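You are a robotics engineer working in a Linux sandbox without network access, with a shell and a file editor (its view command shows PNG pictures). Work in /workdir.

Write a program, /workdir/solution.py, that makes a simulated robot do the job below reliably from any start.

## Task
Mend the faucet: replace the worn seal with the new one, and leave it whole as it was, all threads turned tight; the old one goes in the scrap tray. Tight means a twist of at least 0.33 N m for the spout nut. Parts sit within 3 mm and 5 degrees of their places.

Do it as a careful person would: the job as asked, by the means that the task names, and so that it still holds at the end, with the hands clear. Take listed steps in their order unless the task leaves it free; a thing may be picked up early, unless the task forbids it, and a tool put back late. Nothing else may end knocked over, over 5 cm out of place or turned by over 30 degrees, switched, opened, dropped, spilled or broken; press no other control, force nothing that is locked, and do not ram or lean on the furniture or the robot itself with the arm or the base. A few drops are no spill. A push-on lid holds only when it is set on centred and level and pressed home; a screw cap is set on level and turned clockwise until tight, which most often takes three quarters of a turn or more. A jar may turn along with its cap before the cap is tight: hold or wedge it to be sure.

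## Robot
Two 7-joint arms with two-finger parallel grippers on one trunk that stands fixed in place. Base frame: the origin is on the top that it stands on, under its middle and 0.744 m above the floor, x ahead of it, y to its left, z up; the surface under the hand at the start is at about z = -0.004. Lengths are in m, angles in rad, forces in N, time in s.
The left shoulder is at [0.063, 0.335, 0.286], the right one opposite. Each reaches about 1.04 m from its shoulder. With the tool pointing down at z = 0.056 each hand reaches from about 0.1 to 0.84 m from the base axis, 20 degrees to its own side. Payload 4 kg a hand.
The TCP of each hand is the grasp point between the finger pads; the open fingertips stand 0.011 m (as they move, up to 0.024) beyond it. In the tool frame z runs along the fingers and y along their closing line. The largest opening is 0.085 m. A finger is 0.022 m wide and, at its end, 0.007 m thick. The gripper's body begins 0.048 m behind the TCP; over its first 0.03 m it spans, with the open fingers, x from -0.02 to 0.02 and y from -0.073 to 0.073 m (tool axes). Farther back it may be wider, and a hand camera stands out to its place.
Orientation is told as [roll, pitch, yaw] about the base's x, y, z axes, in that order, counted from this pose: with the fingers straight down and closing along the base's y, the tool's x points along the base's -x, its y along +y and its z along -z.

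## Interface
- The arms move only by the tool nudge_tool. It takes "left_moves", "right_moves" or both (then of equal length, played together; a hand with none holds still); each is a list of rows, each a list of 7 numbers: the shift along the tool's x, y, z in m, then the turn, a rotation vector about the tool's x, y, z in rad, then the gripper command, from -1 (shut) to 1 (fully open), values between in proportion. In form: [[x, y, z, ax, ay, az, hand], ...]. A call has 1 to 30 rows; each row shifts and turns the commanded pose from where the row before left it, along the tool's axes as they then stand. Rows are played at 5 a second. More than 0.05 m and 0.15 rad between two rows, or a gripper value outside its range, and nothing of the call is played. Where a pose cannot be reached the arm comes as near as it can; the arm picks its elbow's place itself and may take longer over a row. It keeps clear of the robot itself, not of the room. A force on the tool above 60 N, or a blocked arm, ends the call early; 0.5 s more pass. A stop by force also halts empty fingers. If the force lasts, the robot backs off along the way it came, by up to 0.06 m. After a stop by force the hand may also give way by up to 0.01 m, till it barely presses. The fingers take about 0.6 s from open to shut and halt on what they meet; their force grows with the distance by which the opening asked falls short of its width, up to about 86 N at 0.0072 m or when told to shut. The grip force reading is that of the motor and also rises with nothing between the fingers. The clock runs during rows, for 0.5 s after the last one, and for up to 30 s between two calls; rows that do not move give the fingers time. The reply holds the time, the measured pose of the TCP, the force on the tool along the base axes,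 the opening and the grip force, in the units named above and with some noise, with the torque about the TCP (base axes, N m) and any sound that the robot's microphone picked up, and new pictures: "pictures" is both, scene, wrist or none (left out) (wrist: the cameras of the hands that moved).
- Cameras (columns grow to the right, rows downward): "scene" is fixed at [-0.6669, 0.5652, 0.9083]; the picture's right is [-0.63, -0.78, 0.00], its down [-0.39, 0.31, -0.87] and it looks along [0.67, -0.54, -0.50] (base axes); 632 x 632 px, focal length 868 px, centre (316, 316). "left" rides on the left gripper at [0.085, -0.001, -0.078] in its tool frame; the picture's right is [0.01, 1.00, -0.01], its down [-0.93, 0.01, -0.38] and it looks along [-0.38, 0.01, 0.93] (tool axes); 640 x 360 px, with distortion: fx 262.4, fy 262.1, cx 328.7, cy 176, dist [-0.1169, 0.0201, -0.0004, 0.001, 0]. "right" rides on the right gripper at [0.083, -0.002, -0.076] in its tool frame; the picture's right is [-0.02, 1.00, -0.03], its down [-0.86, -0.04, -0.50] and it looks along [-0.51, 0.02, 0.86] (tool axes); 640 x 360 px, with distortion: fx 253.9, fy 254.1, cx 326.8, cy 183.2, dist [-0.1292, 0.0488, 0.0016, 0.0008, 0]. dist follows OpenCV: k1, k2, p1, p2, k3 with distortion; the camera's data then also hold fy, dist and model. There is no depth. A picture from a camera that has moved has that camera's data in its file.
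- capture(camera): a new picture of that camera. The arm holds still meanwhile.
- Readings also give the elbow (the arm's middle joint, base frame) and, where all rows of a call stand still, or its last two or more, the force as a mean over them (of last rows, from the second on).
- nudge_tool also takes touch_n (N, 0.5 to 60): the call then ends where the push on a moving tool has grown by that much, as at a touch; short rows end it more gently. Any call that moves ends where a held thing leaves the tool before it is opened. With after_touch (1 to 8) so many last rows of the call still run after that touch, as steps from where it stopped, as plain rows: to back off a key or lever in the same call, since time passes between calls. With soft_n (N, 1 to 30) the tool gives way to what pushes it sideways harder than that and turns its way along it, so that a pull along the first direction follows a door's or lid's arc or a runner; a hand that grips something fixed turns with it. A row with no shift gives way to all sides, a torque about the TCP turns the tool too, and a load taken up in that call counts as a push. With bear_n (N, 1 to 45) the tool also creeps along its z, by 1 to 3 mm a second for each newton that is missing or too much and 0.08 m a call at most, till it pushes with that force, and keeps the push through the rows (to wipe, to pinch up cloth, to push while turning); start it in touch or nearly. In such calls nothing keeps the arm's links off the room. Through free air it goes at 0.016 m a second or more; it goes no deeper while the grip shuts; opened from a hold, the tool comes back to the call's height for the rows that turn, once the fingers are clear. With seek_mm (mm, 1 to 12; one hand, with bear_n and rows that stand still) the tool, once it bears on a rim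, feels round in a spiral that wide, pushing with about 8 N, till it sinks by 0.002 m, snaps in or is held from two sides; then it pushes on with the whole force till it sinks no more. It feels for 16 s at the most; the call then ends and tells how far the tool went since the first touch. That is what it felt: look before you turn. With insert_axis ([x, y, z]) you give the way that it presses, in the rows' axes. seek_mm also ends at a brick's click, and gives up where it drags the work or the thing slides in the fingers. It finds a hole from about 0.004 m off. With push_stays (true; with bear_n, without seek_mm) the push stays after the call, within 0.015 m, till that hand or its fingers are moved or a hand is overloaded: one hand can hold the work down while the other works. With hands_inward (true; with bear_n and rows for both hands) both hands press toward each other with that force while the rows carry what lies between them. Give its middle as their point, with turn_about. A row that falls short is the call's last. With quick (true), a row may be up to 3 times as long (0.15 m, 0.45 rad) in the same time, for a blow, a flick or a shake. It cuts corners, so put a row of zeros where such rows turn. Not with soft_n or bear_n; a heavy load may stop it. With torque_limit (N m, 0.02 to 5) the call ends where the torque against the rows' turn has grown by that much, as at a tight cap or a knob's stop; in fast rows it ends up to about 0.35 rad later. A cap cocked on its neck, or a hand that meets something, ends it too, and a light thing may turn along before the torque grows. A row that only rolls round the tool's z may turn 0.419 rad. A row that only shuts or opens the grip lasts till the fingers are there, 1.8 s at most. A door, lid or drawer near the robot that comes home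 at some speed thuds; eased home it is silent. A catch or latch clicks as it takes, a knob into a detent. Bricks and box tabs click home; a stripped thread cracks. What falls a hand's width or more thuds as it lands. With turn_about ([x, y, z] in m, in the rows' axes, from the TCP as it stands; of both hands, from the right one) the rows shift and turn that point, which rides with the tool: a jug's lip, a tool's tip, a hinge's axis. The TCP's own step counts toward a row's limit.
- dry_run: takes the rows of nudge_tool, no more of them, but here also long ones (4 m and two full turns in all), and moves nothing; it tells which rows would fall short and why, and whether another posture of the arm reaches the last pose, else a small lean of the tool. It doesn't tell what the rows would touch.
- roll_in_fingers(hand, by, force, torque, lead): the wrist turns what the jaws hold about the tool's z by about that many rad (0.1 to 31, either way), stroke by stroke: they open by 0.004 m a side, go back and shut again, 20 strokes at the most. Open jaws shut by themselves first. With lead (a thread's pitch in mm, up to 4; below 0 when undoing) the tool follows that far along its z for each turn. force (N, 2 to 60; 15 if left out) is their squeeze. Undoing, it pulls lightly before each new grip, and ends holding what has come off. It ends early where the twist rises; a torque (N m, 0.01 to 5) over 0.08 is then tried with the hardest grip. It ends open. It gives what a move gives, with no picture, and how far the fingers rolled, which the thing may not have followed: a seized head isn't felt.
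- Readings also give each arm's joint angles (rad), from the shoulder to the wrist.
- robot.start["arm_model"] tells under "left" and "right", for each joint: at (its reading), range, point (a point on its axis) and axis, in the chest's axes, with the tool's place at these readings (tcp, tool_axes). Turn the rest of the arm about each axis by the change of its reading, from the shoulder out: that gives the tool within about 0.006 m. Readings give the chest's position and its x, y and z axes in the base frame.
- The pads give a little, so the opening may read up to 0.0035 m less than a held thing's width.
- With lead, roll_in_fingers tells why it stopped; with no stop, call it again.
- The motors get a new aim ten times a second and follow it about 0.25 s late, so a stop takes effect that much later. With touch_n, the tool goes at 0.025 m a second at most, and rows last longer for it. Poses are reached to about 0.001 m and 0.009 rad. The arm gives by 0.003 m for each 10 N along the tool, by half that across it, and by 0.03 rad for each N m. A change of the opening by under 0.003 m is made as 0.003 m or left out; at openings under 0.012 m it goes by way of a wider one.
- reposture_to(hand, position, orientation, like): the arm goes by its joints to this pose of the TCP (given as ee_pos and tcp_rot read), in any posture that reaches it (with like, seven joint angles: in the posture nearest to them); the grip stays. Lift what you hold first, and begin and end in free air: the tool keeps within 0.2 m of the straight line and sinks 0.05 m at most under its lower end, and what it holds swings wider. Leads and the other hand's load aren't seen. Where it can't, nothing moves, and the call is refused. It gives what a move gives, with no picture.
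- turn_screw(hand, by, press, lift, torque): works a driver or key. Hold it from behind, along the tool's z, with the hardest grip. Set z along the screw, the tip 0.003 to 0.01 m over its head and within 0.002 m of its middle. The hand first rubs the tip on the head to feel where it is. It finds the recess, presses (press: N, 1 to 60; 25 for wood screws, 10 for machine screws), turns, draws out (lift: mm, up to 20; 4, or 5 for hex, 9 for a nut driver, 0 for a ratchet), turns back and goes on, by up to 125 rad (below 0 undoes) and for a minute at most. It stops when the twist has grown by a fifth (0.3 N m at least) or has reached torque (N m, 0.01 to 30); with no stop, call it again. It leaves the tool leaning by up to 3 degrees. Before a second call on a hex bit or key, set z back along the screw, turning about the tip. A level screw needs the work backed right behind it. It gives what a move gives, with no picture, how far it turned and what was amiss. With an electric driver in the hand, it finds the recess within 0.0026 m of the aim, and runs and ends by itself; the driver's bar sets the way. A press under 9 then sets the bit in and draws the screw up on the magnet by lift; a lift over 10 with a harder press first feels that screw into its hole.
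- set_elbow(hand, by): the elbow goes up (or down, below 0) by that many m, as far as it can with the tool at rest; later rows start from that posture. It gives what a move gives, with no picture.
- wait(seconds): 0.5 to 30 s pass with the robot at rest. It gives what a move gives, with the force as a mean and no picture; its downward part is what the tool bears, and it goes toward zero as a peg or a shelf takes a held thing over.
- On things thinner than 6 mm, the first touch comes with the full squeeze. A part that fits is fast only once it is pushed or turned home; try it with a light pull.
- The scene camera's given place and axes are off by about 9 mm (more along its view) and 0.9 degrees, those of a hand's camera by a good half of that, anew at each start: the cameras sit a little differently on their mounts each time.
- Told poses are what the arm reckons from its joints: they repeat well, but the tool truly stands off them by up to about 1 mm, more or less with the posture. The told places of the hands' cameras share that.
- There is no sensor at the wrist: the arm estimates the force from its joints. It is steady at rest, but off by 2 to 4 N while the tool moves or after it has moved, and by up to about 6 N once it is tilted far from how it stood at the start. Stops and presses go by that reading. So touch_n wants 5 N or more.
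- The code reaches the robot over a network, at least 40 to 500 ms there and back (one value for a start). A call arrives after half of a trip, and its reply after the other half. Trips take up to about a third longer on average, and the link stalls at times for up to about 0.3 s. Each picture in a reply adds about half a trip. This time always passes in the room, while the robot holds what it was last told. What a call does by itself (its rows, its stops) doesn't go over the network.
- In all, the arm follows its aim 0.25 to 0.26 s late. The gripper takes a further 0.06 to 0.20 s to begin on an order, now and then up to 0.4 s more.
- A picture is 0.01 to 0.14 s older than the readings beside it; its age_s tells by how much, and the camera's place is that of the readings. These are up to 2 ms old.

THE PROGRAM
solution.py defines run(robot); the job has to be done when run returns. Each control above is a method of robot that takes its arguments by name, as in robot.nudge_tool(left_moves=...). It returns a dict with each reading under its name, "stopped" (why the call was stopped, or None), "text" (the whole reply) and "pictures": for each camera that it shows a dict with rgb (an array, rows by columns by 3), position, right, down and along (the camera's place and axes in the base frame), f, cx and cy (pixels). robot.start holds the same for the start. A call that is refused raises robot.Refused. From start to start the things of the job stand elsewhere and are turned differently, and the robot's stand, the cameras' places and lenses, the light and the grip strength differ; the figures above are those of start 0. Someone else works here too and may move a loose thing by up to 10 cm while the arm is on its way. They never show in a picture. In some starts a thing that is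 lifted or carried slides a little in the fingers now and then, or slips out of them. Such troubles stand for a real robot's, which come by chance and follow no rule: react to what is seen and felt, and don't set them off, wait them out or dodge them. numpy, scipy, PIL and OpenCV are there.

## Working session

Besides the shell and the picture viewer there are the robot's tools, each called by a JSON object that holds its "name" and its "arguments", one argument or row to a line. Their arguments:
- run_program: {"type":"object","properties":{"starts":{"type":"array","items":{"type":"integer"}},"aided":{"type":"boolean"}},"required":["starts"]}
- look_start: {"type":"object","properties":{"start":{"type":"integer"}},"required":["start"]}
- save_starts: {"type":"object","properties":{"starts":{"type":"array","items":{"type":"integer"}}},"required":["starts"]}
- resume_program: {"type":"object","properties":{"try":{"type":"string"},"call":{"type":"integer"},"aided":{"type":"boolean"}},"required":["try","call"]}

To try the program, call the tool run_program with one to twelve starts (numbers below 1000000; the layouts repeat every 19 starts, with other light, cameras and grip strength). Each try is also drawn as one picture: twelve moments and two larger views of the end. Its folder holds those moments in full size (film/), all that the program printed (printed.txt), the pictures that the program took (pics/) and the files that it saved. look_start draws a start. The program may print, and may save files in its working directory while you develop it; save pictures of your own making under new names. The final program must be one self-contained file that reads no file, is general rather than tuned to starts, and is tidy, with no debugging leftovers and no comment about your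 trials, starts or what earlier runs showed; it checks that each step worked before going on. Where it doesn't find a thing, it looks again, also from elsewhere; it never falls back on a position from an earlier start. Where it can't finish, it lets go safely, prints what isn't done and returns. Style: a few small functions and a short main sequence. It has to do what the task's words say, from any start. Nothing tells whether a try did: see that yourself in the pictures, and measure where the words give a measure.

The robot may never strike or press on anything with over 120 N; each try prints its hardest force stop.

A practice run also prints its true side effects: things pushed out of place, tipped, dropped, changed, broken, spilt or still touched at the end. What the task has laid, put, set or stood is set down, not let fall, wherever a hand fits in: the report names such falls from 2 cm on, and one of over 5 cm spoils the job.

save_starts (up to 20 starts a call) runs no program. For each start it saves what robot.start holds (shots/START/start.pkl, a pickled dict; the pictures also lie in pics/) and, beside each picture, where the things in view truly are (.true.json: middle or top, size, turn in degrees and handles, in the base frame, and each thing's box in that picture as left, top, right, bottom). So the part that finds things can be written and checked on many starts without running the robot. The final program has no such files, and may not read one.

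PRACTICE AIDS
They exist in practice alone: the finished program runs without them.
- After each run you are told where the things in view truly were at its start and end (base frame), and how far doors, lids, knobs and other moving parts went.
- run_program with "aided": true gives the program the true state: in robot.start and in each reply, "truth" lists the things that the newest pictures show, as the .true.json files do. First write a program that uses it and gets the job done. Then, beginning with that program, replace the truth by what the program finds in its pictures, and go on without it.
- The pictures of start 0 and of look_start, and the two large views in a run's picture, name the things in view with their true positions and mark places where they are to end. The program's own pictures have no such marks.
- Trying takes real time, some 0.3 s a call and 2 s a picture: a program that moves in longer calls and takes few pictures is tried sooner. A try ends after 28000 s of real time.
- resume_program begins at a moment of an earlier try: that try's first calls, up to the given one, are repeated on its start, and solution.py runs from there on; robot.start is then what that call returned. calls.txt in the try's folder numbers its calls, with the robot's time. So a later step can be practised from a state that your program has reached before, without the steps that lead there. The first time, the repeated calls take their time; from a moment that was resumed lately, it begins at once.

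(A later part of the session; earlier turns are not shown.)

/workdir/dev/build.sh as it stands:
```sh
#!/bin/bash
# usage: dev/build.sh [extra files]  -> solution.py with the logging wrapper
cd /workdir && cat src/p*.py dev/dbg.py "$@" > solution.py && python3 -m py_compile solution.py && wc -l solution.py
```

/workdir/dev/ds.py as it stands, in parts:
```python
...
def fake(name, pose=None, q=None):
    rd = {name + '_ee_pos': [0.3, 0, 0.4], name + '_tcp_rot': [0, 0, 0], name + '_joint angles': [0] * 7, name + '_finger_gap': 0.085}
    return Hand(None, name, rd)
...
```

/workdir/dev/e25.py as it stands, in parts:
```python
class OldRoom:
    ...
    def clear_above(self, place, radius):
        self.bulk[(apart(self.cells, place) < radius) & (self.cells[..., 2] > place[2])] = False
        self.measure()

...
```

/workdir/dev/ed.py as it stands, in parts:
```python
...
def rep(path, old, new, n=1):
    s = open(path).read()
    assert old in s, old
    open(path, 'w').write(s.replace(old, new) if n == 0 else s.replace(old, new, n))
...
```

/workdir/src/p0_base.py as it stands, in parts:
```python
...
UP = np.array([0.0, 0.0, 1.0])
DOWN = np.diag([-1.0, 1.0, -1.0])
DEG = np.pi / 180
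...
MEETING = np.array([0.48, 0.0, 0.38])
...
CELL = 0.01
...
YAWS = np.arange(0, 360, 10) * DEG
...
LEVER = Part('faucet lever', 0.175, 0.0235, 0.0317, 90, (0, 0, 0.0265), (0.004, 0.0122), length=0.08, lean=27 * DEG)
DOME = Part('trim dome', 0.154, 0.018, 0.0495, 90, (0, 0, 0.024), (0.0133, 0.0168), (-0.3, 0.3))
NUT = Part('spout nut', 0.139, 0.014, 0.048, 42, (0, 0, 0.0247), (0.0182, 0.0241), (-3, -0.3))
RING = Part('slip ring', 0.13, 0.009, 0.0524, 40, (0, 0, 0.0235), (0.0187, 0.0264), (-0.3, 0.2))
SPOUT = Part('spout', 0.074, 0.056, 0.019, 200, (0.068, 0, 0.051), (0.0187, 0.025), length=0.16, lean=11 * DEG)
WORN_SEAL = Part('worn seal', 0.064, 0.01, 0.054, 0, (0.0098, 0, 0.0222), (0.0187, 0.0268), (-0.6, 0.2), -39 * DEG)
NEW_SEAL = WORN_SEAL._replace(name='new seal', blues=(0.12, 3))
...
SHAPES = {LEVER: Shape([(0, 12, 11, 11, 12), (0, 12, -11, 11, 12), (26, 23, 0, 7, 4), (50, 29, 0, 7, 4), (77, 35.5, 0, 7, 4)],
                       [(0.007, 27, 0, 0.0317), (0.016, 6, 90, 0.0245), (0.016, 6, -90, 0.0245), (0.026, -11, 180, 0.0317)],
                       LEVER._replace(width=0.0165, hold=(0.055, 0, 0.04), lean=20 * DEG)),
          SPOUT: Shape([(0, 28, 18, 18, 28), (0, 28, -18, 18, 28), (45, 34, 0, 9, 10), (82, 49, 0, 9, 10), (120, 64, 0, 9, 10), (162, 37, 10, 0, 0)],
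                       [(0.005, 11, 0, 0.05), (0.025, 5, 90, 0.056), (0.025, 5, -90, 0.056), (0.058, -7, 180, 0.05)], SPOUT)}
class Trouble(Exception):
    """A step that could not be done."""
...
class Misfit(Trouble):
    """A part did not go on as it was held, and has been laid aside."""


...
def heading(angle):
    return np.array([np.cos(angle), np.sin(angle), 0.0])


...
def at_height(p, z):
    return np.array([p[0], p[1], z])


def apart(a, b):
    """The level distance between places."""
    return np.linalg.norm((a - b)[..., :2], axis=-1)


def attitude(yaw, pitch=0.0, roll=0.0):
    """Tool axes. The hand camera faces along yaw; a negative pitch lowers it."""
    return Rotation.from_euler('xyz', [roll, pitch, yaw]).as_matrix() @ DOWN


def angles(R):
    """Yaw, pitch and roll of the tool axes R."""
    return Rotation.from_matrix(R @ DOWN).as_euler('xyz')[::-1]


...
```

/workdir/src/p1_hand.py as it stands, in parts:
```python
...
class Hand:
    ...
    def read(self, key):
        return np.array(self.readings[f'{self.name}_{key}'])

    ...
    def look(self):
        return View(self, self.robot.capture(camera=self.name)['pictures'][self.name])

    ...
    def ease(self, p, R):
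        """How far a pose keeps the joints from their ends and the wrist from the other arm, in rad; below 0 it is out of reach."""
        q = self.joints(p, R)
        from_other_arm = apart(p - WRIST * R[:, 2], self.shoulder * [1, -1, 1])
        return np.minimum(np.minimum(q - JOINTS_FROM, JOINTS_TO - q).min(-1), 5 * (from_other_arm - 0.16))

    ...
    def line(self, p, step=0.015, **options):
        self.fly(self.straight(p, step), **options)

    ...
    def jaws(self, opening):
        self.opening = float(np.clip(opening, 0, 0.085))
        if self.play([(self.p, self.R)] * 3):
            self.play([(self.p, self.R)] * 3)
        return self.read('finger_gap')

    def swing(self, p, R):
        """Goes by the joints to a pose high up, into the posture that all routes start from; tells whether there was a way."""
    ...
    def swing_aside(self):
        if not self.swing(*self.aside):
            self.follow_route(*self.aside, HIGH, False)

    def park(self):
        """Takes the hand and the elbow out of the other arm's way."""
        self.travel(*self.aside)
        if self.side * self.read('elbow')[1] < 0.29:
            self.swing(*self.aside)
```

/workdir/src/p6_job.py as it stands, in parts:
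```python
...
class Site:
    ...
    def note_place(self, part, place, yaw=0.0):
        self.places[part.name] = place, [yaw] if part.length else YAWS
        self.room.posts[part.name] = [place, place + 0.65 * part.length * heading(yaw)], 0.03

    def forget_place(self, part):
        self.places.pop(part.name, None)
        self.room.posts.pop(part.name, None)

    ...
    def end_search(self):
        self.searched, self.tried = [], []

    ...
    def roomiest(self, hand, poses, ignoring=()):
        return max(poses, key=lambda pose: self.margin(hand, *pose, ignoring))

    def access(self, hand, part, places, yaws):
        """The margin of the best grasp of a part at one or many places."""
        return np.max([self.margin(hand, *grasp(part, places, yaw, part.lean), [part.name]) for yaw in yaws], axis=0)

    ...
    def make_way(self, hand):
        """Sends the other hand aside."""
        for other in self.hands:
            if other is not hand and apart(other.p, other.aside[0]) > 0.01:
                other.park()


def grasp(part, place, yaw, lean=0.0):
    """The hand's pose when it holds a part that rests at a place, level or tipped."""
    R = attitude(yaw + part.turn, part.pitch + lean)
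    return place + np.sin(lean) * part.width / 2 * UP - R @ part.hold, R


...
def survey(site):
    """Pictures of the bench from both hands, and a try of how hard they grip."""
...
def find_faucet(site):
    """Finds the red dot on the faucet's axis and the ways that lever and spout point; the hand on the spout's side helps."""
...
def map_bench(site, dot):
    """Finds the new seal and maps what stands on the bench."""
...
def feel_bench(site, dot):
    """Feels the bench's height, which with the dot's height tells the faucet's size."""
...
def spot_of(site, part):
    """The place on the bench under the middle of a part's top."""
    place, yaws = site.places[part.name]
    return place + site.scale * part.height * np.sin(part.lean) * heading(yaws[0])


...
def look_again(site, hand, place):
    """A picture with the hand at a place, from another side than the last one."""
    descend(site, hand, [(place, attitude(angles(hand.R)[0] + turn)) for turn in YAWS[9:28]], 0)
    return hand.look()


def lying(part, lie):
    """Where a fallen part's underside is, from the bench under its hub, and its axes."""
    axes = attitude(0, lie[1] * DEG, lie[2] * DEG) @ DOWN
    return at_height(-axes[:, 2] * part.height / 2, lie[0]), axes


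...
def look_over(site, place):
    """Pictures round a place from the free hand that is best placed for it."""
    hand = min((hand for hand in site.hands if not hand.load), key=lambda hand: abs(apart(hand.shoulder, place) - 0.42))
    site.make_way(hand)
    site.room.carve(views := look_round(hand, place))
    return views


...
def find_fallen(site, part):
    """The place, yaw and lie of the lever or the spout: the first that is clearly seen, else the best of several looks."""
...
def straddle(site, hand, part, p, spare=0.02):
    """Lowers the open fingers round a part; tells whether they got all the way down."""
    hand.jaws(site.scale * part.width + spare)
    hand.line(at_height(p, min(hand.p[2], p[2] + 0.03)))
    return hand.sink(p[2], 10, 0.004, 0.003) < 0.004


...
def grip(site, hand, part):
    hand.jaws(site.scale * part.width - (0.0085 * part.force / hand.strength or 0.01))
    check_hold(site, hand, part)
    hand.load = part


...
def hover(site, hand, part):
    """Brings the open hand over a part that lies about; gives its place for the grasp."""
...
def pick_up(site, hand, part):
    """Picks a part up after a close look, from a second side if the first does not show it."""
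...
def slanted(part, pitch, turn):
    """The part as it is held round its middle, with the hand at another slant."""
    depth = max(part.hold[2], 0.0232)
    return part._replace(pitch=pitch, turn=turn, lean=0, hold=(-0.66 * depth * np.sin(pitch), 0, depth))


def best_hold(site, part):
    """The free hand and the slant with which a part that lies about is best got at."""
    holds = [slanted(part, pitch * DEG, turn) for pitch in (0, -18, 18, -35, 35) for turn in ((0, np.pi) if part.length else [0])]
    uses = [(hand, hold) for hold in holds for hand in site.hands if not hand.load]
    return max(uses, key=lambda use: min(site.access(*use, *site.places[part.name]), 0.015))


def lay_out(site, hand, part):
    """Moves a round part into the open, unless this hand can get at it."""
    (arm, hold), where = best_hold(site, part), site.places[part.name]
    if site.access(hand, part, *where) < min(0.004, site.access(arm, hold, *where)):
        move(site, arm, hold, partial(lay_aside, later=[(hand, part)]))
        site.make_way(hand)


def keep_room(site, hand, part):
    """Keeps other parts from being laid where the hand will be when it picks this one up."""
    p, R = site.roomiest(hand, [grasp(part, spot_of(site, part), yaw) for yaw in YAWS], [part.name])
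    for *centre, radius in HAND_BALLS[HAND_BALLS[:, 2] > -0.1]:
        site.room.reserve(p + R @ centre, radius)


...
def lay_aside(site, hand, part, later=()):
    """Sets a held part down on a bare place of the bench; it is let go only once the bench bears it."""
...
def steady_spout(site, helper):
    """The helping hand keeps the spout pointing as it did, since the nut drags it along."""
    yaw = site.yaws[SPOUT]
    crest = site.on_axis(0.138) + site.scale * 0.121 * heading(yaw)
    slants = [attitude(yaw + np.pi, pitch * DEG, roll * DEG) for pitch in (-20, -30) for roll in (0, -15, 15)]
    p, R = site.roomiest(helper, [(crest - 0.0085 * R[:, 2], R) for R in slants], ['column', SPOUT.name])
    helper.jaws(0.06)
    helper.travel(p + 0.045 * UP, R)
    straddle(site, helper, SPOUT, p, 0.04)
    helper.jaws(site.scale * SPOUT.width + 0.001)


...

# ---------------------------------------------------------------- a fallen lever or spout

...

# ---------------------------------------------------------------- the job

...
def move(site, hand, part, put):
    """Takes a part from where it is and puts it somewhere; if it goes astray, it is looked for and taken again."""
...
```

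View /workdir/v/a.png

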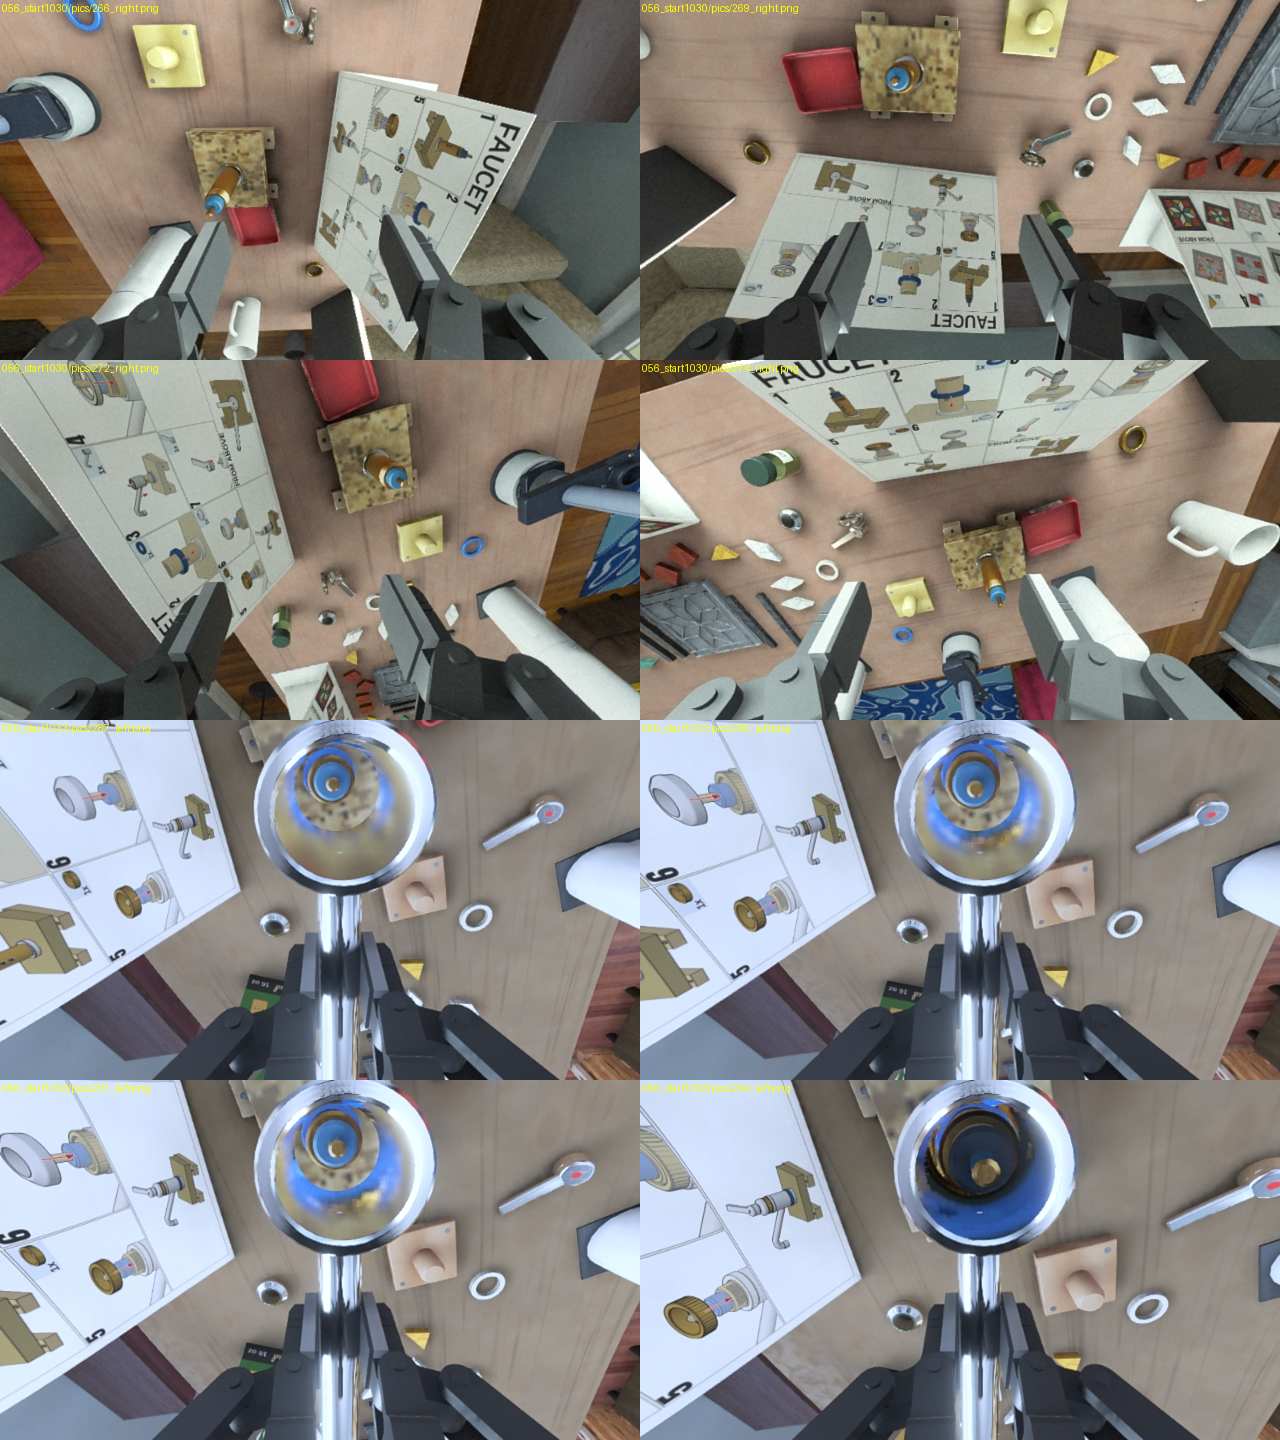

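```bash
cd /workdir/runs; ls 056_start1033/film; python3 - <<'P'
from PIL import Image
import glob
f=sorted(glob.glob('056_start1033/film/*.png'))
ims=[Image.open(x).convert('RGB') for x in f[9:12]]
M=Image.new('RGB',(1280,420+720))
for k,i in enumerate(ims): M.paste(i.crop((60,300,270,510)).resize((420,420),Image.LANCZOS),(425*k,0))
for k,n in enumerate(['307_right','319_left','321_left','324_left']): M.paste(Image.open(f'056_start1033/pics/{n}.png'),(640*(k%2),420+360*(k//2)))
M.save('/workdir/v/a.png')
P
```

```text
00_0s.png
01_43s.png
02_77s.png
03_107s.png
04_144s.png
05_195s.png
06_266s.png
07_332s.png
08_413s.png
09_519s.png
10_687s.png
11_821s.png
```

View /workdir/v/a.png

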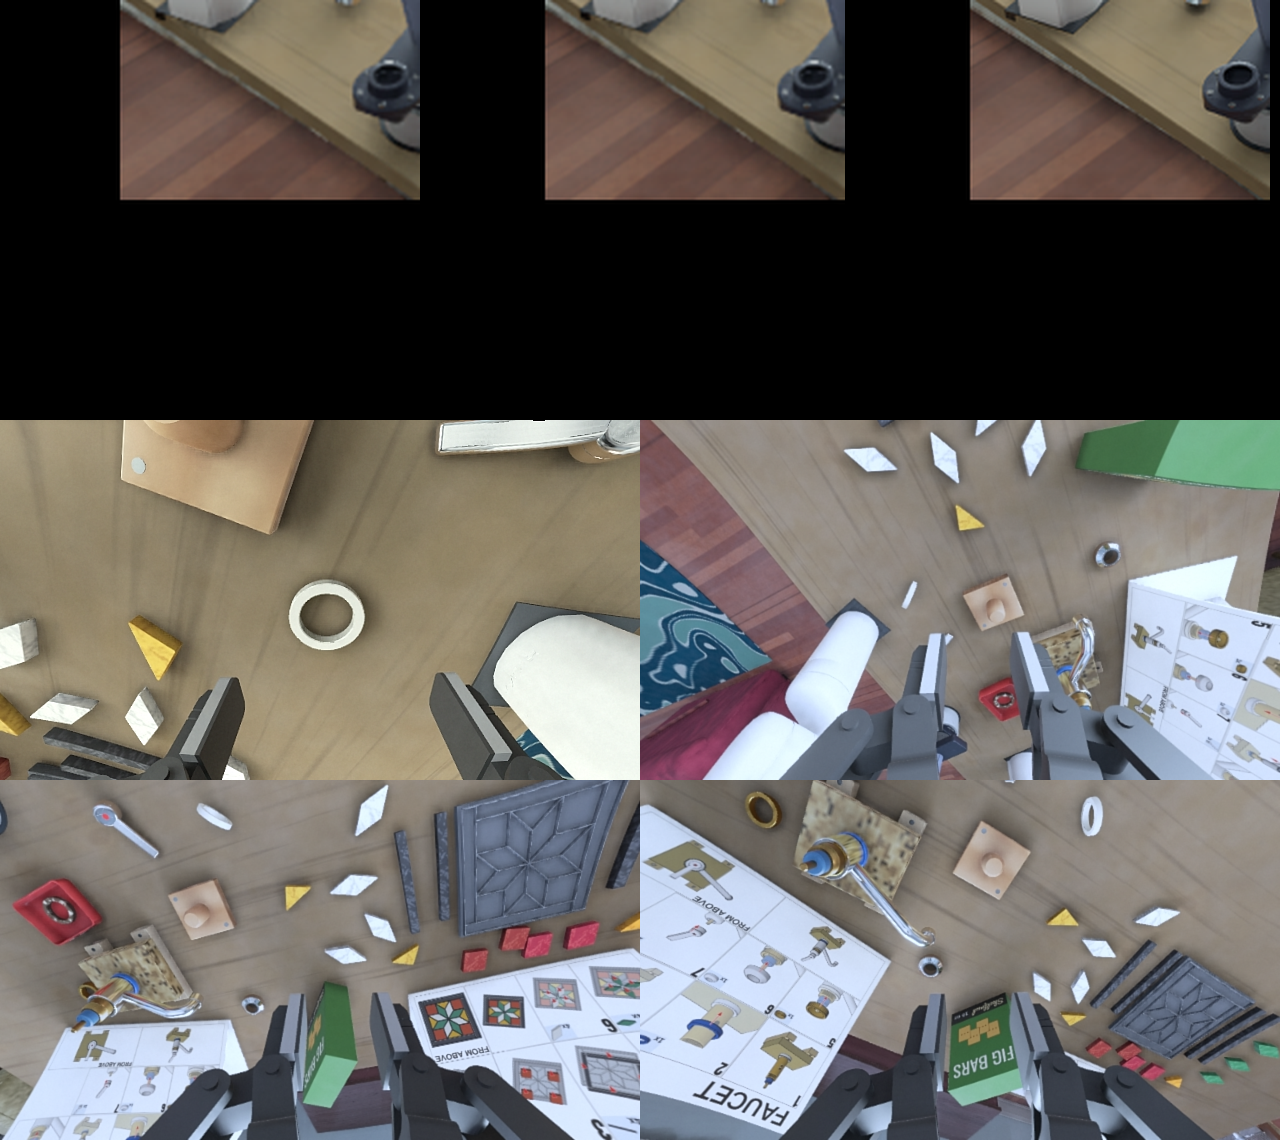

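```bash
cd /workdir && cp -r src old/src_ctx11a && cat dev/ed.py && python3 - <<'P'
exec(open('/workdir/dev/ed.py').read())
rep(J, '''def best_hold(site, part):
    """The free hand and the slant with which a part that lies about is best got at."""
    holds = [slanted(part, pitch * DEG, turn) for pitch in (0, -18, 18, -35, 35) for turn in ((0, np.pi) if part.length else [0])]
    uses = [(hand, hold) for hold in holds for hand in site.hands if not hand.load]
    return max(uses, key=lambda use: min(site.access(*use, *site.places[part.name]), 0.015))
''', '''def slants(part):
    return [slanted(part, pitch * DEG, turn) for pitch in (0, -18, 18, -35, 35) for turn in ((0, np.pi) if part.length else [0])]


def best_hold(site, holds):
    """The free hand and the hold with which a part that lies about is best got at."""
    uses = [(hand, hold) for hold in holds for hand in site.hands if not hand.load]
    return max(uses, key=lambda use: min(site.access(*use, *site.places[holds[0].name]), 0.015))
''')
rep(J, "best_hold(site, part), site.places", "best_hold(site, slants(part)), site.places")
rep(J, '''    slants = [attitude(yaw + np.pi, pitch * DEG, roll * DEG) for pitch in (-20, -30) for roll in (0, -15, 15)]
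    p, R = site.roomiest(helper, [(crest - 0.0085 * R[:, 2], R) for R in slants]''', '''    leans = [attitude(yaw + np.pi, pitch * DEG, roll * DEG) for pitch in (-20, -30) for roll in (0, -15, 15)]
    p, R = site.roomiest(helper, [(crest - 0.0085 * R[:, 2], R) for R in leans]''')
s = open(J).read()
a, b = s.index('# ---------------------------------------------------------------- a fallen lever or spout'), s.index('# ---------------------------------------------------------------- the job')
s = s[:a] + '''# ---------------------------------------------------------------- parts that have fallen over

def meetings(giver, taker, hold, lie):
    """Pairs of poses in the air, the easiest first: one hand holds a part as it lay, the other has it from the part's top."""
    origin, axes = lying(hold, lie)
    (p, R), (q, S) = grasp(giver.load, 0, 0), grasp(hold, 0, 0)
    turns = (attitude(yaw, pitch * DEG, -lie[2] / 2 * DEG) @ DOWN for yaw in YAWS for pitch in (0, -25, 25))
    pairs = [((MEETING + T @ p, T @ R), (MEETING + T @ (origin + axes @ q), T @ axes @ S)) for T in turns]
    pairs = [pair for pair in pairs if pair[0][1][1, 2] * giver.side < -0.4 > pair[1][1][1, 2] * taker.side]
    return sorted(pairs, key=lambda pair: -min(giver.ease(*pair[0]), taker.ease(*pair[1])))[:12]


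def hand_over(site, holder, hold, lie):
    """Passes a part to the other hand, which takes this hold of it; gives the hand that has it in the end."""
    other, = (hand for hand in site.hands if hand is not holder)
    holder.park()
    other.jaws(hold.width + 0.032)
    for offer, (p, R) in meetings(holder, other, hold, lie):
        if holder.swing(*offer) and other.swing(p - 0.1 * R[:, 2], R):
            break
    else:
        raise Trouble(f'the {hold.name} cannot be turned upright')
    with suppress(Trouble):
        other.line(p, touch_n=10)
        grip(site, other, hold)
        holder, other = other, holder
    other.jaws(other.read('finger_gap') + 0.02)
    other.load = None
    other.line(other.p - 0.1 * other.R[:, 2])
    other.swing_aside()
    holder.swing_aside()
    return holder


def seize(site, holds):
    """Picks up a part that has fallen over, by the handiest of some holds; gives the hand that has it."""
    site.room.clear_above(site.places[holds[0].name][0] - 2 * CELL * UP, 0.07)
    hand, hold = best_hold(site, holds)
    site.make_way(hand)
    hand.jaws(hold.width + 0.02)
    p = hover(site, hand, hold)
    for spare in 0.02, 0.01, 0.003:
        if straddle(site, hand, hold, p, spare):
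            break
    grip(site, hand, hold._replace(hold=tuple(hold.hold + (p - hand.p) @ hand.R)))
    site.end_search()
    hand.line(hand.p + 0.04 * UP)
    return hand


def stand_up(site, hand, part):
    """Takes the lever or the spout by its hub as it has fallen and lays it upright in the open, where this hand can get at it."""
    place, yaw, lie = find_fallen(site, part)
    site.note_place(part, place, yaw)
    arm = seize(site, slants(part._replace(width=lie[3])))
    if lie[2]:
        arm = hand_over(site, arm, SHAPES[part].by_rod, lie)
    lay_aside(site, arm, arm.load, [(hand, part)])


def lay_flat(site, hand, part, place, yaw):
    """Takes a round part that stands on its edge and lays it on its face, where this hand can get at it."""
    site.places[part.name] = place, [yaw, yaw + np.pi]
    arm = seize(site, [part._replace(hold=(0, 0, 0.012), pitch=pitch * DEG, lean=90 * DEG) for pitch in (-55, -75)])
    arm.load = arm.load._replace(lean=-35 * DEG - arm.load.pitch)
    lay_aside(site, arm, arm.load, [(hand, part)])


def turn_over(site, hand, dome):
    arm = hand_over(site, hand, DOME._replace(turn=90 * DEG), (site.scale * dome.height, 0, 180))
    lay_aside(site, arm, arm.load, [(hand, dome)])
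    raise Misfit('the trim dome lay upside down')


''' + s[b:]
open(J, 'w').write(s)
rep(B, 'A part did not go on as it was held', 'A part could not go on as it was held')
P
cat > dev/t47.py <<'P'
exec(open('/workdir/dev/ds.py').read())
for g,t in (('left','right'),('right','left')):
  for load in DOME, slanted(DOME,-35*DEG,0):
    for turn in 90,-90:
        G,T=fake(g),fake(t); G.load=load
        M=meetings(G,T,DOME._replace(turn=turn*DEG),(0.018,0,180))
        (p,R),(q,S)=M[0]
        print(g,turn,len(M),'ease',G.ease(p,R).round(2),T.ease(q,S).round(2),'gz',R[:,2],'gx',R[:,0],'tz',S[:,2],'tx',S[:,0], R.T@(q-p))
P
python3 dev/t47.py
```

```text
def sub(path, a, b, new):
    s = open(path).read()
    i = s.index(a); j = s.index(b, i) if b else len(s)
    open(path, 'w').write(s[:i] + new + s[j:])
def rep(path, old, new, n=1):
    s = open(path).read()
    assert old in s, old
    open(path, 'w').write(s.replace(old, new) if n == 0 else s.replace(old, new, n))
B, HD, VW, F, RM, FP, J = ('/workdir/src/' + n for n in ('p0_base.py', 'p1_hand.py', 'p2_view.py', 'p3_find.py', 'p4_room.py', 'p5_parts.py', 'p6_job.py'))
left 90 12 ease 0.42 0.45 gz [ 0. -1. -0.] gx [-1.  0.  0.] tz [0. 1. 0.] tx [-0.  0. -1.] [ 0.   -0.    0.03]
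left -90 12 ease 0.34 0.34 gz [ 0.174 -0.985 -0.   ] gx [-0.985 -0.174  0.   ] tz [-0.174  0.985  0.   ] tx [-0. -0.  1.] [ 0.   -0.    0.03]
left 90 12 ease 0.28 0.19 gz [ 0.259 -0.966 -0.   ] gx [-0.966 -0.259 -0.   ] tz [0.342 0.94  0.   ] tx [-0.  0. -1.] [ 0.013 -0.     0.029]
left -90 12 ease 0.19 0.35 gz [ 0.37  -0.897 -0.242] gx [-0.831 -0.436  0.346] tz [0.174 0.985 0.   ] tx [ 0.416 -0.073  0.906] [ 0.013 -0.     0.029]
right 90 12 ease 0.42 0.45 gz [ 0.  1. -0.] gx [ 1. -0.  0.] tz [-0. -1.  0.] tx [ 0. -0. -1.] [-0.   -0.    0.03]
right -90 12 ease 0.42 0.45 gz [ 0.  1. -0.] gx [ 0.906 -0.    -0.423] tz [-0. -1.  0.] tx [0.423 0.    0.906] [-0.   -0.    0.03]
right 90 12 ease 0.27 0.34 gz [-0.37   0.897 -0.242] gx [0.831 0.436 0.346] tz [-0.174 -0.985  0.   ] tx [ 0.416 -0.073 -0.906] [ 0.013 -0.     0.029]
right -90 12 ease 0.25 0.22 gz [-0.259  0.966 -0.   ] gx [ 0.966  0.259 -0.   ] tz [-0.342 -0.94   0.   ] tx [ 0. -0.  1.] [ 0.013 -0.     0.029]
```

```bash
cd /workdir && sed -i 's/DOME._replace(turn=90 \* DEG)/DOME._replace(turn=-90 * DEG)/' src/p6_job.py && cat > dev/e26.py <<'P'
RNG = np.random.default_rng(); EDGE = []
def edge_trial(site, hand, part):
    """stands a lying part on its edge, pictures it, lays it flat the other way up"""
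    hold = slanted(part, -41 * DEG, 0)._replace(hold=(0.008, 0, 0.0225))
    arm, hold = best_hold(site, [hold])
    site.make_way(arm); pick_up(site, arm, hold); site.forget_place(part)
    bare = site.room.bare.copy()
    hold = hold._replace(lean=90 * DEG)
    lay_aside(site, arm, hold)
    yaw = angles(arm.R)[0]; place = site.places[part.name][0] + part.height / 2 * heading(yaw)
    a = len(SPY.pics)
    look_over(site, place + RNG.uniform(0.05, 0.25) * heading(RNG.uniform(0, 7)))
    look_over(site, place)
    t = SPY.T[part.name]; c = np.array(t['centre'])
    EDGE.append(dict(name=part.name, first=a, yaw=yaw, truth=t, places={k: v[0] for k, v in site.places.items()}))
    pickle.dump(EDGE, open('edge.pkl', 'wb'))
    msg = f"{part.name.split()[0]} d{apart(c, place)*1e3:.0f} t{t['tilt']}"
    if 60 < t['tilt'] < 120:
        place, yaw = at_height(c + RNG.normal(0, 0.002, 3), site.foot[2]), yaw + RNG.normal(0, 6) * DEG
        site.places[part.name] = place, [yaw + np.pi]
        holds = [part._replace(hold=(0, 0, 0.012), pitch=pitch * DEG, lean=90 * DEG) for pitch in (-55, -75)]
        if site.access(*best_hold(site, holds), place, [yaw + np.pi]) < 0: site.places[part.name] = place, [yaw]
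        arm = seize(site, holds[::int(RNG.choice([1, -1]))])
        arm.load = arm.load._replace(lean=-35 * DEG - arm.load.pitch); msg += f' p{arm.load.pitch/DEG:.0f}'
        lay_aside(site, arm, arm.load, [(hand, part)])
        arm.look(); t = SPY.T[part.name]
        msg += f" -> d{apart(np.array(t['centre']), site.places[part.name][0])*1e3:.0f} t{t['tilt']}"
    else:
        site.note_place(part, at_height(c, site.foot[2]))
    print(msg, end=' | ')
    if part is DOME and SPY.T[part.name]['tilt'] > 120:
        site.make_way(hand); hand.jaws(0.085)
        hover(site, hand, part); hand.look(); look_again(site, hand, spot_of(site, part) + 0.13 * UP)
        pick_up(site, hand, DOME._replace(rims=(0.0133, 0.0247))); site.forget_place(part)
        with suppress(Misfit): turn_over(site, hand, DOME)
        max(site.hands, key=lambda h: apart(h.p, h.aside[0])).look()
        print('flip ->', SPY.T[part.name]['tilt'], end=' | ')
def trial(site, hand, part):
    try: edge_trial(site, hand, part)
    except Trouble as e:
        print(part.name, 'TROUBLE', SPY.n, str(e)[:60], end=' | ')
        for h in site.hands:
            if h.load: lay_aside(site, h, h.load._replace(lean=max(0, -35 * DEG - h.load.pitch)))
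def mend(site):
    survey(site); dot = find_faucet(site); map_bench(site, dot); feel_bench(site, dot)
    hand, helper = site.hand, site.helper
    nearer = min(site.hands, key=lambda arm: apart(arm.shoulder, dot))
    keep_room(site, hand, NEW_SEAL)
    move(site, nearer, LEVER, lay_aside)
    move(site, nearer, DOME, lay_aside); trial(site, nearer, DOME)
    lay_out(site, hand, NEW_SEAL); trial(site, hand, NEW_SEAL)
    keep_room(site, hand, NEW_SEAL)
    move(site, hand, NUT, lay_aside); trial(site, hand, NUT)
    move(site, hand, RING, lay_aside); trial(site, hand, RING)
    move(site, helper, SPOUT, hold_aside)
    move(site, hand, WORN_SEAL, lay_aside); trial(site, hand, WORN_SEAL)
    if SPY.T[NUT.name]['tilt'] > 120 or RNG.random() < 0.3:
        move(site, hand, NEW_SEAL, slip_on)
        move(site, helper, SPOUT, fit_spout)
        move(site, hand, RING, put_on)
        move(site, hand, NUT, screw_on); hand.look()
P
dev/build.sh dev/e26.py
```

```text
1639 solution.py
```

{"name": "run_program", "arguments": {
  "starts": [290,291,292,293,294,295,296,297],
  "aided": true
}}

```text
start 290: the program ran to its end; ended at 1382 s after 447 calls; force stops 0; side effects: faucet spout is still touched; picture: runs/057_start290/film.png
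truly, at the start (base frame, m): spout middle [0.325, 0.176, 0.098], turned 85.0 degrees; slip ring middle [0.319, 0.107, 0.12], turned -79.0 degrees; spout nut middle [0.319, 0.106, 0.132], turned 52.0 degrees; trim dome middle [0.319, 0.106, 0.147], turned -80.0 degrees; faucet lever middle [0.35, 0.112, 0.177], turned -80.0 degrees; worn seal middle [0.319, 0.106, 0.058], turned -80.0 degrees; scrap tray top [0.356, -0.032, -0.005], turned 12.0 degrees; leaflet middle [0.573, 0.051, 0.124], turned -79.0 degrees
truly, at the end (base frame, m): spout middle [0.36, 0.481, 0.435], turned -90.0 degrees; slip ring middle [0.451, -0.342, -0.004], turned 32.0 degrees; spout nut middle [0.536, -0.283, -0.002], turned 62.0 degrees; trim dome middle [0.44, -0.223, 0.0], turned -86.0 degrees; faucet lever middle [0.326, -0.182, 0.002], turned -110.0 degrees; worn seal middle [0.31, 0.4, -0.004], turned 20.0 degrees; scrap tray top [0.356, -0.032, -0.005], turned 12.0 degrees; white diamond tile middle [0.28, 0.507, -0.003], turned -36.0 degrees; yellow triangle tile middle [0.171, 0.414, -0.002], turned 140.0 degrees; white diamond tile middle [0.338, 0.537, -0.003], turned -75.0 degrees; white diamond tile middle [0.166, 0.528, -0.003], turned -117.0 degrees; laundry detergent middle [0.516, 0.471, 0.135], turned -59.0 degrees; white diamond tile middle [0.1, 0.532, -0.003], turned -83.0 degrees; black liner tile middle [0.169, 0.604, -0.002], turned -4.0 degrees; yellow triangle tile middle [0.323, 0.671, -0.002], turned -78.0 degrees; black liner tile middle [0.165, 0.689, -0.002], turned 11.0 degrees
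trim d3 t90 p-55 -> d3 t0 | new d3 t90 p-75 -> d0 t0 | spout d5 t90 p-75 -> d5 t0 | slip d3 t90 p-55 -> d2 t0 | [360] astray spout: the spout is not in the fingers
worn d4 t90 p-75 -> d0 t0 | t=1381.9 lever 343/-30d dome 380 nut 465 ring 484 spout 456/5d seal 213

start 291: the program ran to its end; ended at 1422 s after 437 calls; force stops 0; side effects: faucet spout is still touched; picture: runs/057_start291/film.png
truly, at the start (base frame, m): new seal middle [0.2, -0.573, -0.003], turned -34.0 degrees; spout middle [0.323, -0.047, 0.104], turned 67.0 degrees; slip ring middle [0.294, -0.115, 0.128], turned -98.0 degrees; spout nut middle [0.294, -0.115, 0.14], turned -43.0 degrees; trim dome middle [0.294, -0.115, 0.156], turned -98.0 degrees; faucet lever middle [0.327, -0.12, 0.188], turned -98.0 degrees; worn seal middle [0.293, -0.116, 0.062], turned -98.0 degrees; scrap tray top [0.156, -0.144, -0.004], turned -105.0 degrees; cream cleanser middle [0.311, -0.308, 0.1], turned -154.0 degrees; leaflet middle [0.526, -0.219, 0.129], turned -90.0 degrees; jar of oregano middle [0.26, -0.422, 0.041], turned 47.0 degrees
truly, at the end (base frame, m): spout middle [0.208, -0.252, 0.299], turned 77.0 degrees; slip ring middle [0.15, -0.002, -0.003], turned 154.0 degrees; spout nut middle [0.357, 0.199, -0.001], turned 120.0 degrees; trim dome middle [0.412, -0.53, 0.001], turned 58.0 degrees; faucet lever middle [0.444, 0.129, 0.003], turned 9.0 degrees; worn seal middle [0.08, 0.128, 0.018], turned -65.0 degrees; scrap tray top [0.156, -0.144, -0.004], turned -105.0 degrees; yellow triangle tile middle [0.224, 0.265, -0.002], turned 38.0 degrees; white diamond tile middle [0.207, 0.339, -0.002], turned -145.0 degrees; cream cleanser middle [0.311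, -0.308, 0.1], turned -154.0 degrees; scrap tray middle [0.156, -0.144, 0.005], turned -105.0 degrees; white diamond tile middle [0.317, 0.304, -0.002], turned -89.0 degrees; jar of oregano middle [0.26, -0.422, 0.041], turned 47.0 degrees; white diamond tile middle [0.387, 0.323, -0.002], turned -103.0 degrees; leaflet middle [0.526, -0.219, 0.129], turned -90.0 degrees; black liner tile middle [0.369, 0.421, -0.002], turned -4.0 degrees
trim d1 t90 p-75 -> d8 t0 | new d5 t90 p-55 -> d3 t0 | spout d7 t90 p-75 -> d3 t0 | slip d2 t90 p-75 -> d8 t0 | worn seal TROUBLE 425 the worn seal is not in the fingers | [431] blocked stopped in row 1 (right hand): the arm was blocked (upper arm on something outside); the c
The faucet is not mended: left hand out of reach, approached as far as the arm can. Parts that are off it: faucet lever, trim dome, new seal, spout nut, slip ring, worn seal.
t=1421.3 lever 332/-73d dome 458 nut 350 ring 225 spout 305/10d seal 406

start 292: the program ran to its end; ended at 1408 s after 425 calls; force stops 0; side effects: faucet spout is still touched; picture: runs/057_start292/film.png
truly, at the start (base frame, m): new seal middle [0.093, 0.008, 0.003], turned -12.0 degrees; spout middle [0.387, 0.062, 0.109], turned 60.0 degrees; slip ring middle [0.351, -0.001, 0.132], turned -104.0 degrees; spout nut middle [0.351, -0.001, 0.144], turned 15.0 degrees; trim dome middle [0.351, -0.001, 0.16], turned -105.0 degrees; faucet lever middle [0.383, -0.01, 0.191], turned -105.0 degrees; worn seal middle [0.351, -0.001, 0.067], turned -105.0 degrees; scrap tray top [0.184, -0.038, 0.003], turned 85.0 degrees; leaflet middle [0.552, -0.168, 0.137], turned -114.0 degrees
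truly, at the end (base frame, m): 
trim d10 t90 p-75 -> d2 t140 | trim dome TROUBLE 160 the trim dome was not found | new d479 t0 | spout d260 t0 | [331] blocked stopped in row 10 (left hand): the force on the tool changed by as much as was asked; the 
[331] blocked something is in the way
slip d208 t2 | worn d253 t0 | t=1407.0 lever 450/-25d dome 288 nut 0 ring 0 spout 0/0d seal 266

start 293: the program ran to its end; ended at 1545 s after 516 calls; force stops 0; side effects: none; picture: runs/057_start293/film.png
truly, at the start (base frame, m): new seal middle [0.284, -0.299, -0.003], turned -140.0 degrees; spout middle [0.343, 0.127, 0.103], turned 89.0 degrees; slip ring middle [0.341, 0.055, 0.125], turned -76.0 degrees; spout nut middle [0.341, 0.054, 0.136], turned 128.0 degrees; trim dome middle [0.341, 0.054, 0.153], turned -76.0 degrees; faucet lever middle [0.373, 0.062, 0.184], turned -76.0 degrees; worn seal middle [0.341, 0.055, 0.061], turned -76.0 degrees; scrap tray top [0.474, -0.117, -0.004], turned -82.0 degrees
truly, at the end (base frame, m): new seal middle [0.518, 0.297, 0.018], turned -100.0 degrees; spout middle [0.381, 0.339, 0.022], turned 50.0 degrees; slip ring middle [0.123, 0.109, -0.003], turned 178.0 degrees; spout nut middle [0.51, -0.272, -0.001], turned -157.0 degrees; trim dome middle [0.174, -0.041, 0.001], turned 56.0 degrees; faucet lever middle [0.311, -0.14, 0.003], turned 90.0 degrees; worn seal middle [0.192, -0.204, -0.003], turned 52.0 degrees; scrap tray top [0.474, -0.117, -0.004], turned -82.0 degrees
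trim d1 t90 p-75 -> d12 t0 | new seal TROUBLE 177 the new seal is out of reach | spout d1 t90 p-75 -> d2 t0 | slip d1 t90 p-55 -> d3 t0 | [396] astray worn seal: the worn seal is not in the fingers
worn d3 t90 p-75 -> d6 t0 | [471] astray new seal: the new seal is out of reach
[483] astray new seal: the new seal is out of reach
The faucet is not mended: right hand out of reach, approached as far as the arm can. Parts that are off it: faucet lever, trim dome, new seal, spout nut, slip ring, worn seal, spout.
t=1544.5 lever 278/-14d dome 245 nut 392 ring 259 spout 230/-39d seal 303

start 294: the program ran to its end; ended at 1379 s after 460 calls; force stops 0; side effects: faucet spout is still touched; picture: runs/057_start294/film.png
truly, at the start (base frame, m): new seal middle [0.073, -0.154, 0.003], turned 67.0 degrees; spout middle [0.295, 0.218, 0.106], turned 74.0 degrees; slip ring middle [0.275, 0.15, 0.127], turned -91.0 degrees; spout nut middle [0.275, 0.149, 0.139], turned 76.0 degrees; trim dome middle [0.275, 0.149, 0.155], turned -91.0 degrees; faucet lever middle [0.307, 0.149, 0.185], turned -91.0 degrees; worn seal middle [0.275, 0.149, 0.065], turned -91.0 degrees; scrap tray top [0.297, 0.02, 0.002], turned -2.0 degrees; book winter cooking middle [0.414, 0.434, 0.098], turned -4.0 degrees; leaflet middle [0.533, 0.074, 0.134], turned -90.0 degrees
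truly, at the end (base frame, m): slip ring middle [0.1, 0.087, 0.003], turned 21.0 degrees; spout nut middle [0.041, 0.148, 0.005], turned 20.0 degrees; trim dome middle [0.151, 0.018, 0.007], turned 66.0 degrees; faucet lever middle [0.299, -0.154, 0.008], turned 160.0 degrees; worn seal middle [0.11, 0.221, 0.003], turned 9.0 degrees; scrap tray top [0.297, 0.02, 0.002], turned -2.0 degrees; scrap tray middle [0.297, 0.02, 0.011], turned -2.0 degrees; yellow triangle tile middle [0.149, 0.514, 0.004], turned 103.0 degrees; book winter cooking middle [0.414, 0.434, 0.098], turned -4.0 degrees; white diamond tile middle [0.138, 0.585, 0.005], turned -137.0 degrees; white diamond tile middle [0.24, 0.585, 0.005], turned -87.0 degrees; leaflet middle [0.533, 0.074, 0.134], turned -90.0 degrees; white diamond tile middle [0.302, 0.604, 0.005], turned -96.0 degrees
trim d7 t90 p-55 -> d2 t0 | new d4 t90 p-55 -> d1 t0 | spout d4 t90 p-55 -> d2 t0 | slip d6 t90 p-55 -> d3 t0 | worn d1 t90 p-55 -> d1 t0 | t=1378.5 lever 351/71d dome 233 nut 270 ring 224 spout 426/16d seal 429

start 295: the program ran to its end; ended at 1177 s after 380 calls; force stops 0; side effects: none; picture: runs/057_start295/film.png
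truly, at the start (base frame, m): new seal middle [0.227, -0.056, 0.003], turned 86.0 degrees; spout middle [0.594, -0.11, 0.106], turned -25.0 degrees; slip ring middle [0.53, -0.081, 0.126], turned 170.0 degrees; spout nut middle [0.53, -0.081, 0.137], turned 170.0 degrees; trim dome middle [0.53, -0.081, 0.154], turned 170.0 degrees; faucet lever middle [0.525, -0.112, 0.184], turned 170.0 degrees; worn seal middle [0.53, -0.081, 0.065], turned 170.0 degrees; scrap tray top [0.376, 0.137, 0.002], turned -23.0 degrees; leaflet middle [0.47, -0.308, 0.131], turned 169.0 degrees; scrap tray middle [0.376, 0.137, 0.01], turned -23.0 degrees
truly, at the end (base frame, m): new seal middle [0.569, 0.216, 0.003], turned -73.0 degrees; spout middle [0.594, -0.111, 0.105], turned -25.0 degrees; slip ring middle [0.688, 0.186, 0.003], turned -98.0 degrees; spout nut middle [0.18, -0.16, 0.005], turned 113.0 degrees; trim dome middle [0.202, 0.107, 0.007], turned 78.0 degrees; faucet lever middle [0.602, 0.095, 0.008], turned 50.0 degrees; worn seal middle [0.53, -0.081, 0.065], turned 170.0 degrees; scrap tray top [0.376, 0.137, 0.002], turned -23.0 degrees; yellow triangle tile middle [0.839, -0.041, 0.004], turned -4.0 degrees; white diamond tile middle [1.003, -0.003, 0.004], turned 151.0 degrees; white diamond tile middle [0.951, -0.111, 0.004], turned 171.0 degrees; white diamond tile middle [0.947, -0.178, 0.004], turned -157.0 degrees; black liner tile middle [1.06, -0.146, 0.005], turned -102.0 degrees; black liner tile middle [1.114, -0.155, 0.005], turned -100.0 degrees; white diamond tile middle [0.967, -0.272, 0.004], turned -145.0 degrees; leaflet middle [0.47, -0.308, 0.131], turned 169.0 degrees
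trim d9 t90 p-55 -> d4 t0 | new d1 t90 p-75 -> d4 t0 | spout d4 t90 p-55 -> d0 t0 | slip ring TROUBLE 372 stopped in row 7 (left hand): the held thing left the tool;  | The faucet is not mended: the slip ring is not in the fingers. Parts that are off it: faucet lever, trim dome, new seal, spout nut, slip ring.
t=1176.9 lever 282/60d dome 406 nut 382 ring 334 spout 1/0d seal 306

start 296: the program ran to its end; ended at 1636 s after 484 calls; force stops 0; side effects: none; picture: runs/057_start296/film.png
truly, at the start (base frame, m): new seal middle [0.063, -0.19, -0.004], turned -7.0 degrees; spout middle [0.381, 0.225, 0.1], turned 72.0 degrees; slip ring middle [0.359, 0.158, 0.12], turned -93.0 degrees; spout nut middle [0.359, 0.158, 0.131], turned -93.0 degrees; trim dome middle [0.359, 0.158, 0.148], turned -93.0 degrees; faucet lever middle [0.391, 0.157, 0.178], turned -93.0 degrees; worn seal middle [0.359, 0.158, 0.058], turned -93.0 degrees; scrap tray top [0.429, -0.049, -0.004], turned -93.0 degrees; book winter cooking middle [0.329, -0.288, 0.092], turned 2.0 degrees; leaflet middle [0.584, -0.017, 0.118], turned -93.0 degrees; scrap tray middle [0.429, -0.049, 0.005], turned -93.0 degrees
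truly, at the end (base frame, m): new seal middle [0.359, 0.158, 0.058], turned 155.0 degrees; spout middle [0.382, 0.225, 0.098], turned 71.0 degrees; slip ring middle [0.36, 0.159, 0.121], turned -109.0 degrees; spout nut middle [0.41, 0.49, 0.015], turned 140.0 degrees; trim dome middle [0.536, 0.357, 0.0], turned 101.0 degrees; faucet lever middle [0.267, -0.028, 0.002], turned 140.0 degrees; worn seal middle [0.5, 0.41, -0.004], turned -83.0 degrees; scrap tray top [0.429, -0.049, -0.004], turned -93.0 degrees; book winter cooking middle [0.329, -0.288, 0.092], turned 2.0 degrees
trim dome TROUBLE 99 the trim dome was not found | new d2 t90 p-55 -> d3 t0 | spout nut TROUBLE 261 the spout nut is out of reach | slip d2 t90 p-55 -> d1 t0 | worn seal TROUBLE 375 the worn seal is not between the fingers | [457] astray spout nut: the spout nut was not found
The faucet is not mended: right hand out of reach, approached as far as the arm can. Parts that are off it: faucet lever, trim dome, spout nut, worn seal.
t=1635.9 lever 284/53d dome 305 nut 355 ring 2 spout 2/-1d seal 0

start 297: the program ran to its end; ended at 1352 s after 411 calls; force stops 0; side effects: faucet spout is still touched; picture: runs/057_start297/film.png
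truly, at the start (base frame, m): new seal middle [0.231, -0.209, -0.003], turned -138.0 degrees; spout middle [0.282, 0.29, 0.098], turned 89.0 degrees; slip ring middle [0.28, 0.221, 0.118], turned -76.0 degrees; spout nut middle [0.28, 0.221, 0.128], turned -76.0 degrees; trim dome middle [0.28, 0.221, 0.145], turned -76.0 degrees; faucet lever middle [0.311, 0.228, 0.175], turned -76.0 degrees; worn seal middle [0.28, 0.221, 0.057], turned -76.0 degrees; scrap tray top [0.418, 0.056, -0.004], turned -85.0 degrees
truly, at the end (base frame, m): new seal middle [0.141, -0.058, -0.003], turned 149.0 degrees; spout middle [0.361, 0.481, 0.435], turned -90.0 degrees; slip ring middle [0.111, 0.101, -0.003], turned 4.0 degrees; spout nut middle [0.41, -0.119, -0.001], turned 101.0 degrees; trim dome middle [0.537, 0.342, 0.001], turned -165.0 degrees; faucet lever middle [0.259, 0.019, 0.002], turned 123.0 degrees; worn seal middle [0.4, 0.47, -0.003], turned -142.0 degrees; scrap tray top [0.418, 0.056, -0.004], turned -85.0 degrees; white diamond tile middle [0.244, 0.708, -0.001], turned -93.0 degrees; white diamond tile middle [0.189, 0.667, -0.001], turned -81.0 degrees; yellow triangle tile middle [0.293, 0.741, -0.002], turned -75.0 degrees; yellow triangle tile middle [0.08, 0.561, -0.002], turned 53.0 degrees; white diamond tile middle [0.1, 0.649, -0.001], turned -37.0 degrees; red square tile middle [0.288, 0.811, -0.002], turned -110.0 degrees; black liner tile middle [0.12, 0.737, -0.002], turned 13.0 degrees; scrap tray middle [0.418, 0.056, 0.005], turned -85.0 degrees
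trim dome TROUBLE 99 the trim dome was not found | new d2 t90 p-55 -> d2 t0 | spout d8 t90 p-55 -> d1 t0 | slip d2 t90 p-55 -> d1 t0 | worn d2 t90 p-55 -> d0 t0 | t=1351.2 lever 276/19d dome 318 nut 386 ring 240 spout 395/1d seal 317
```

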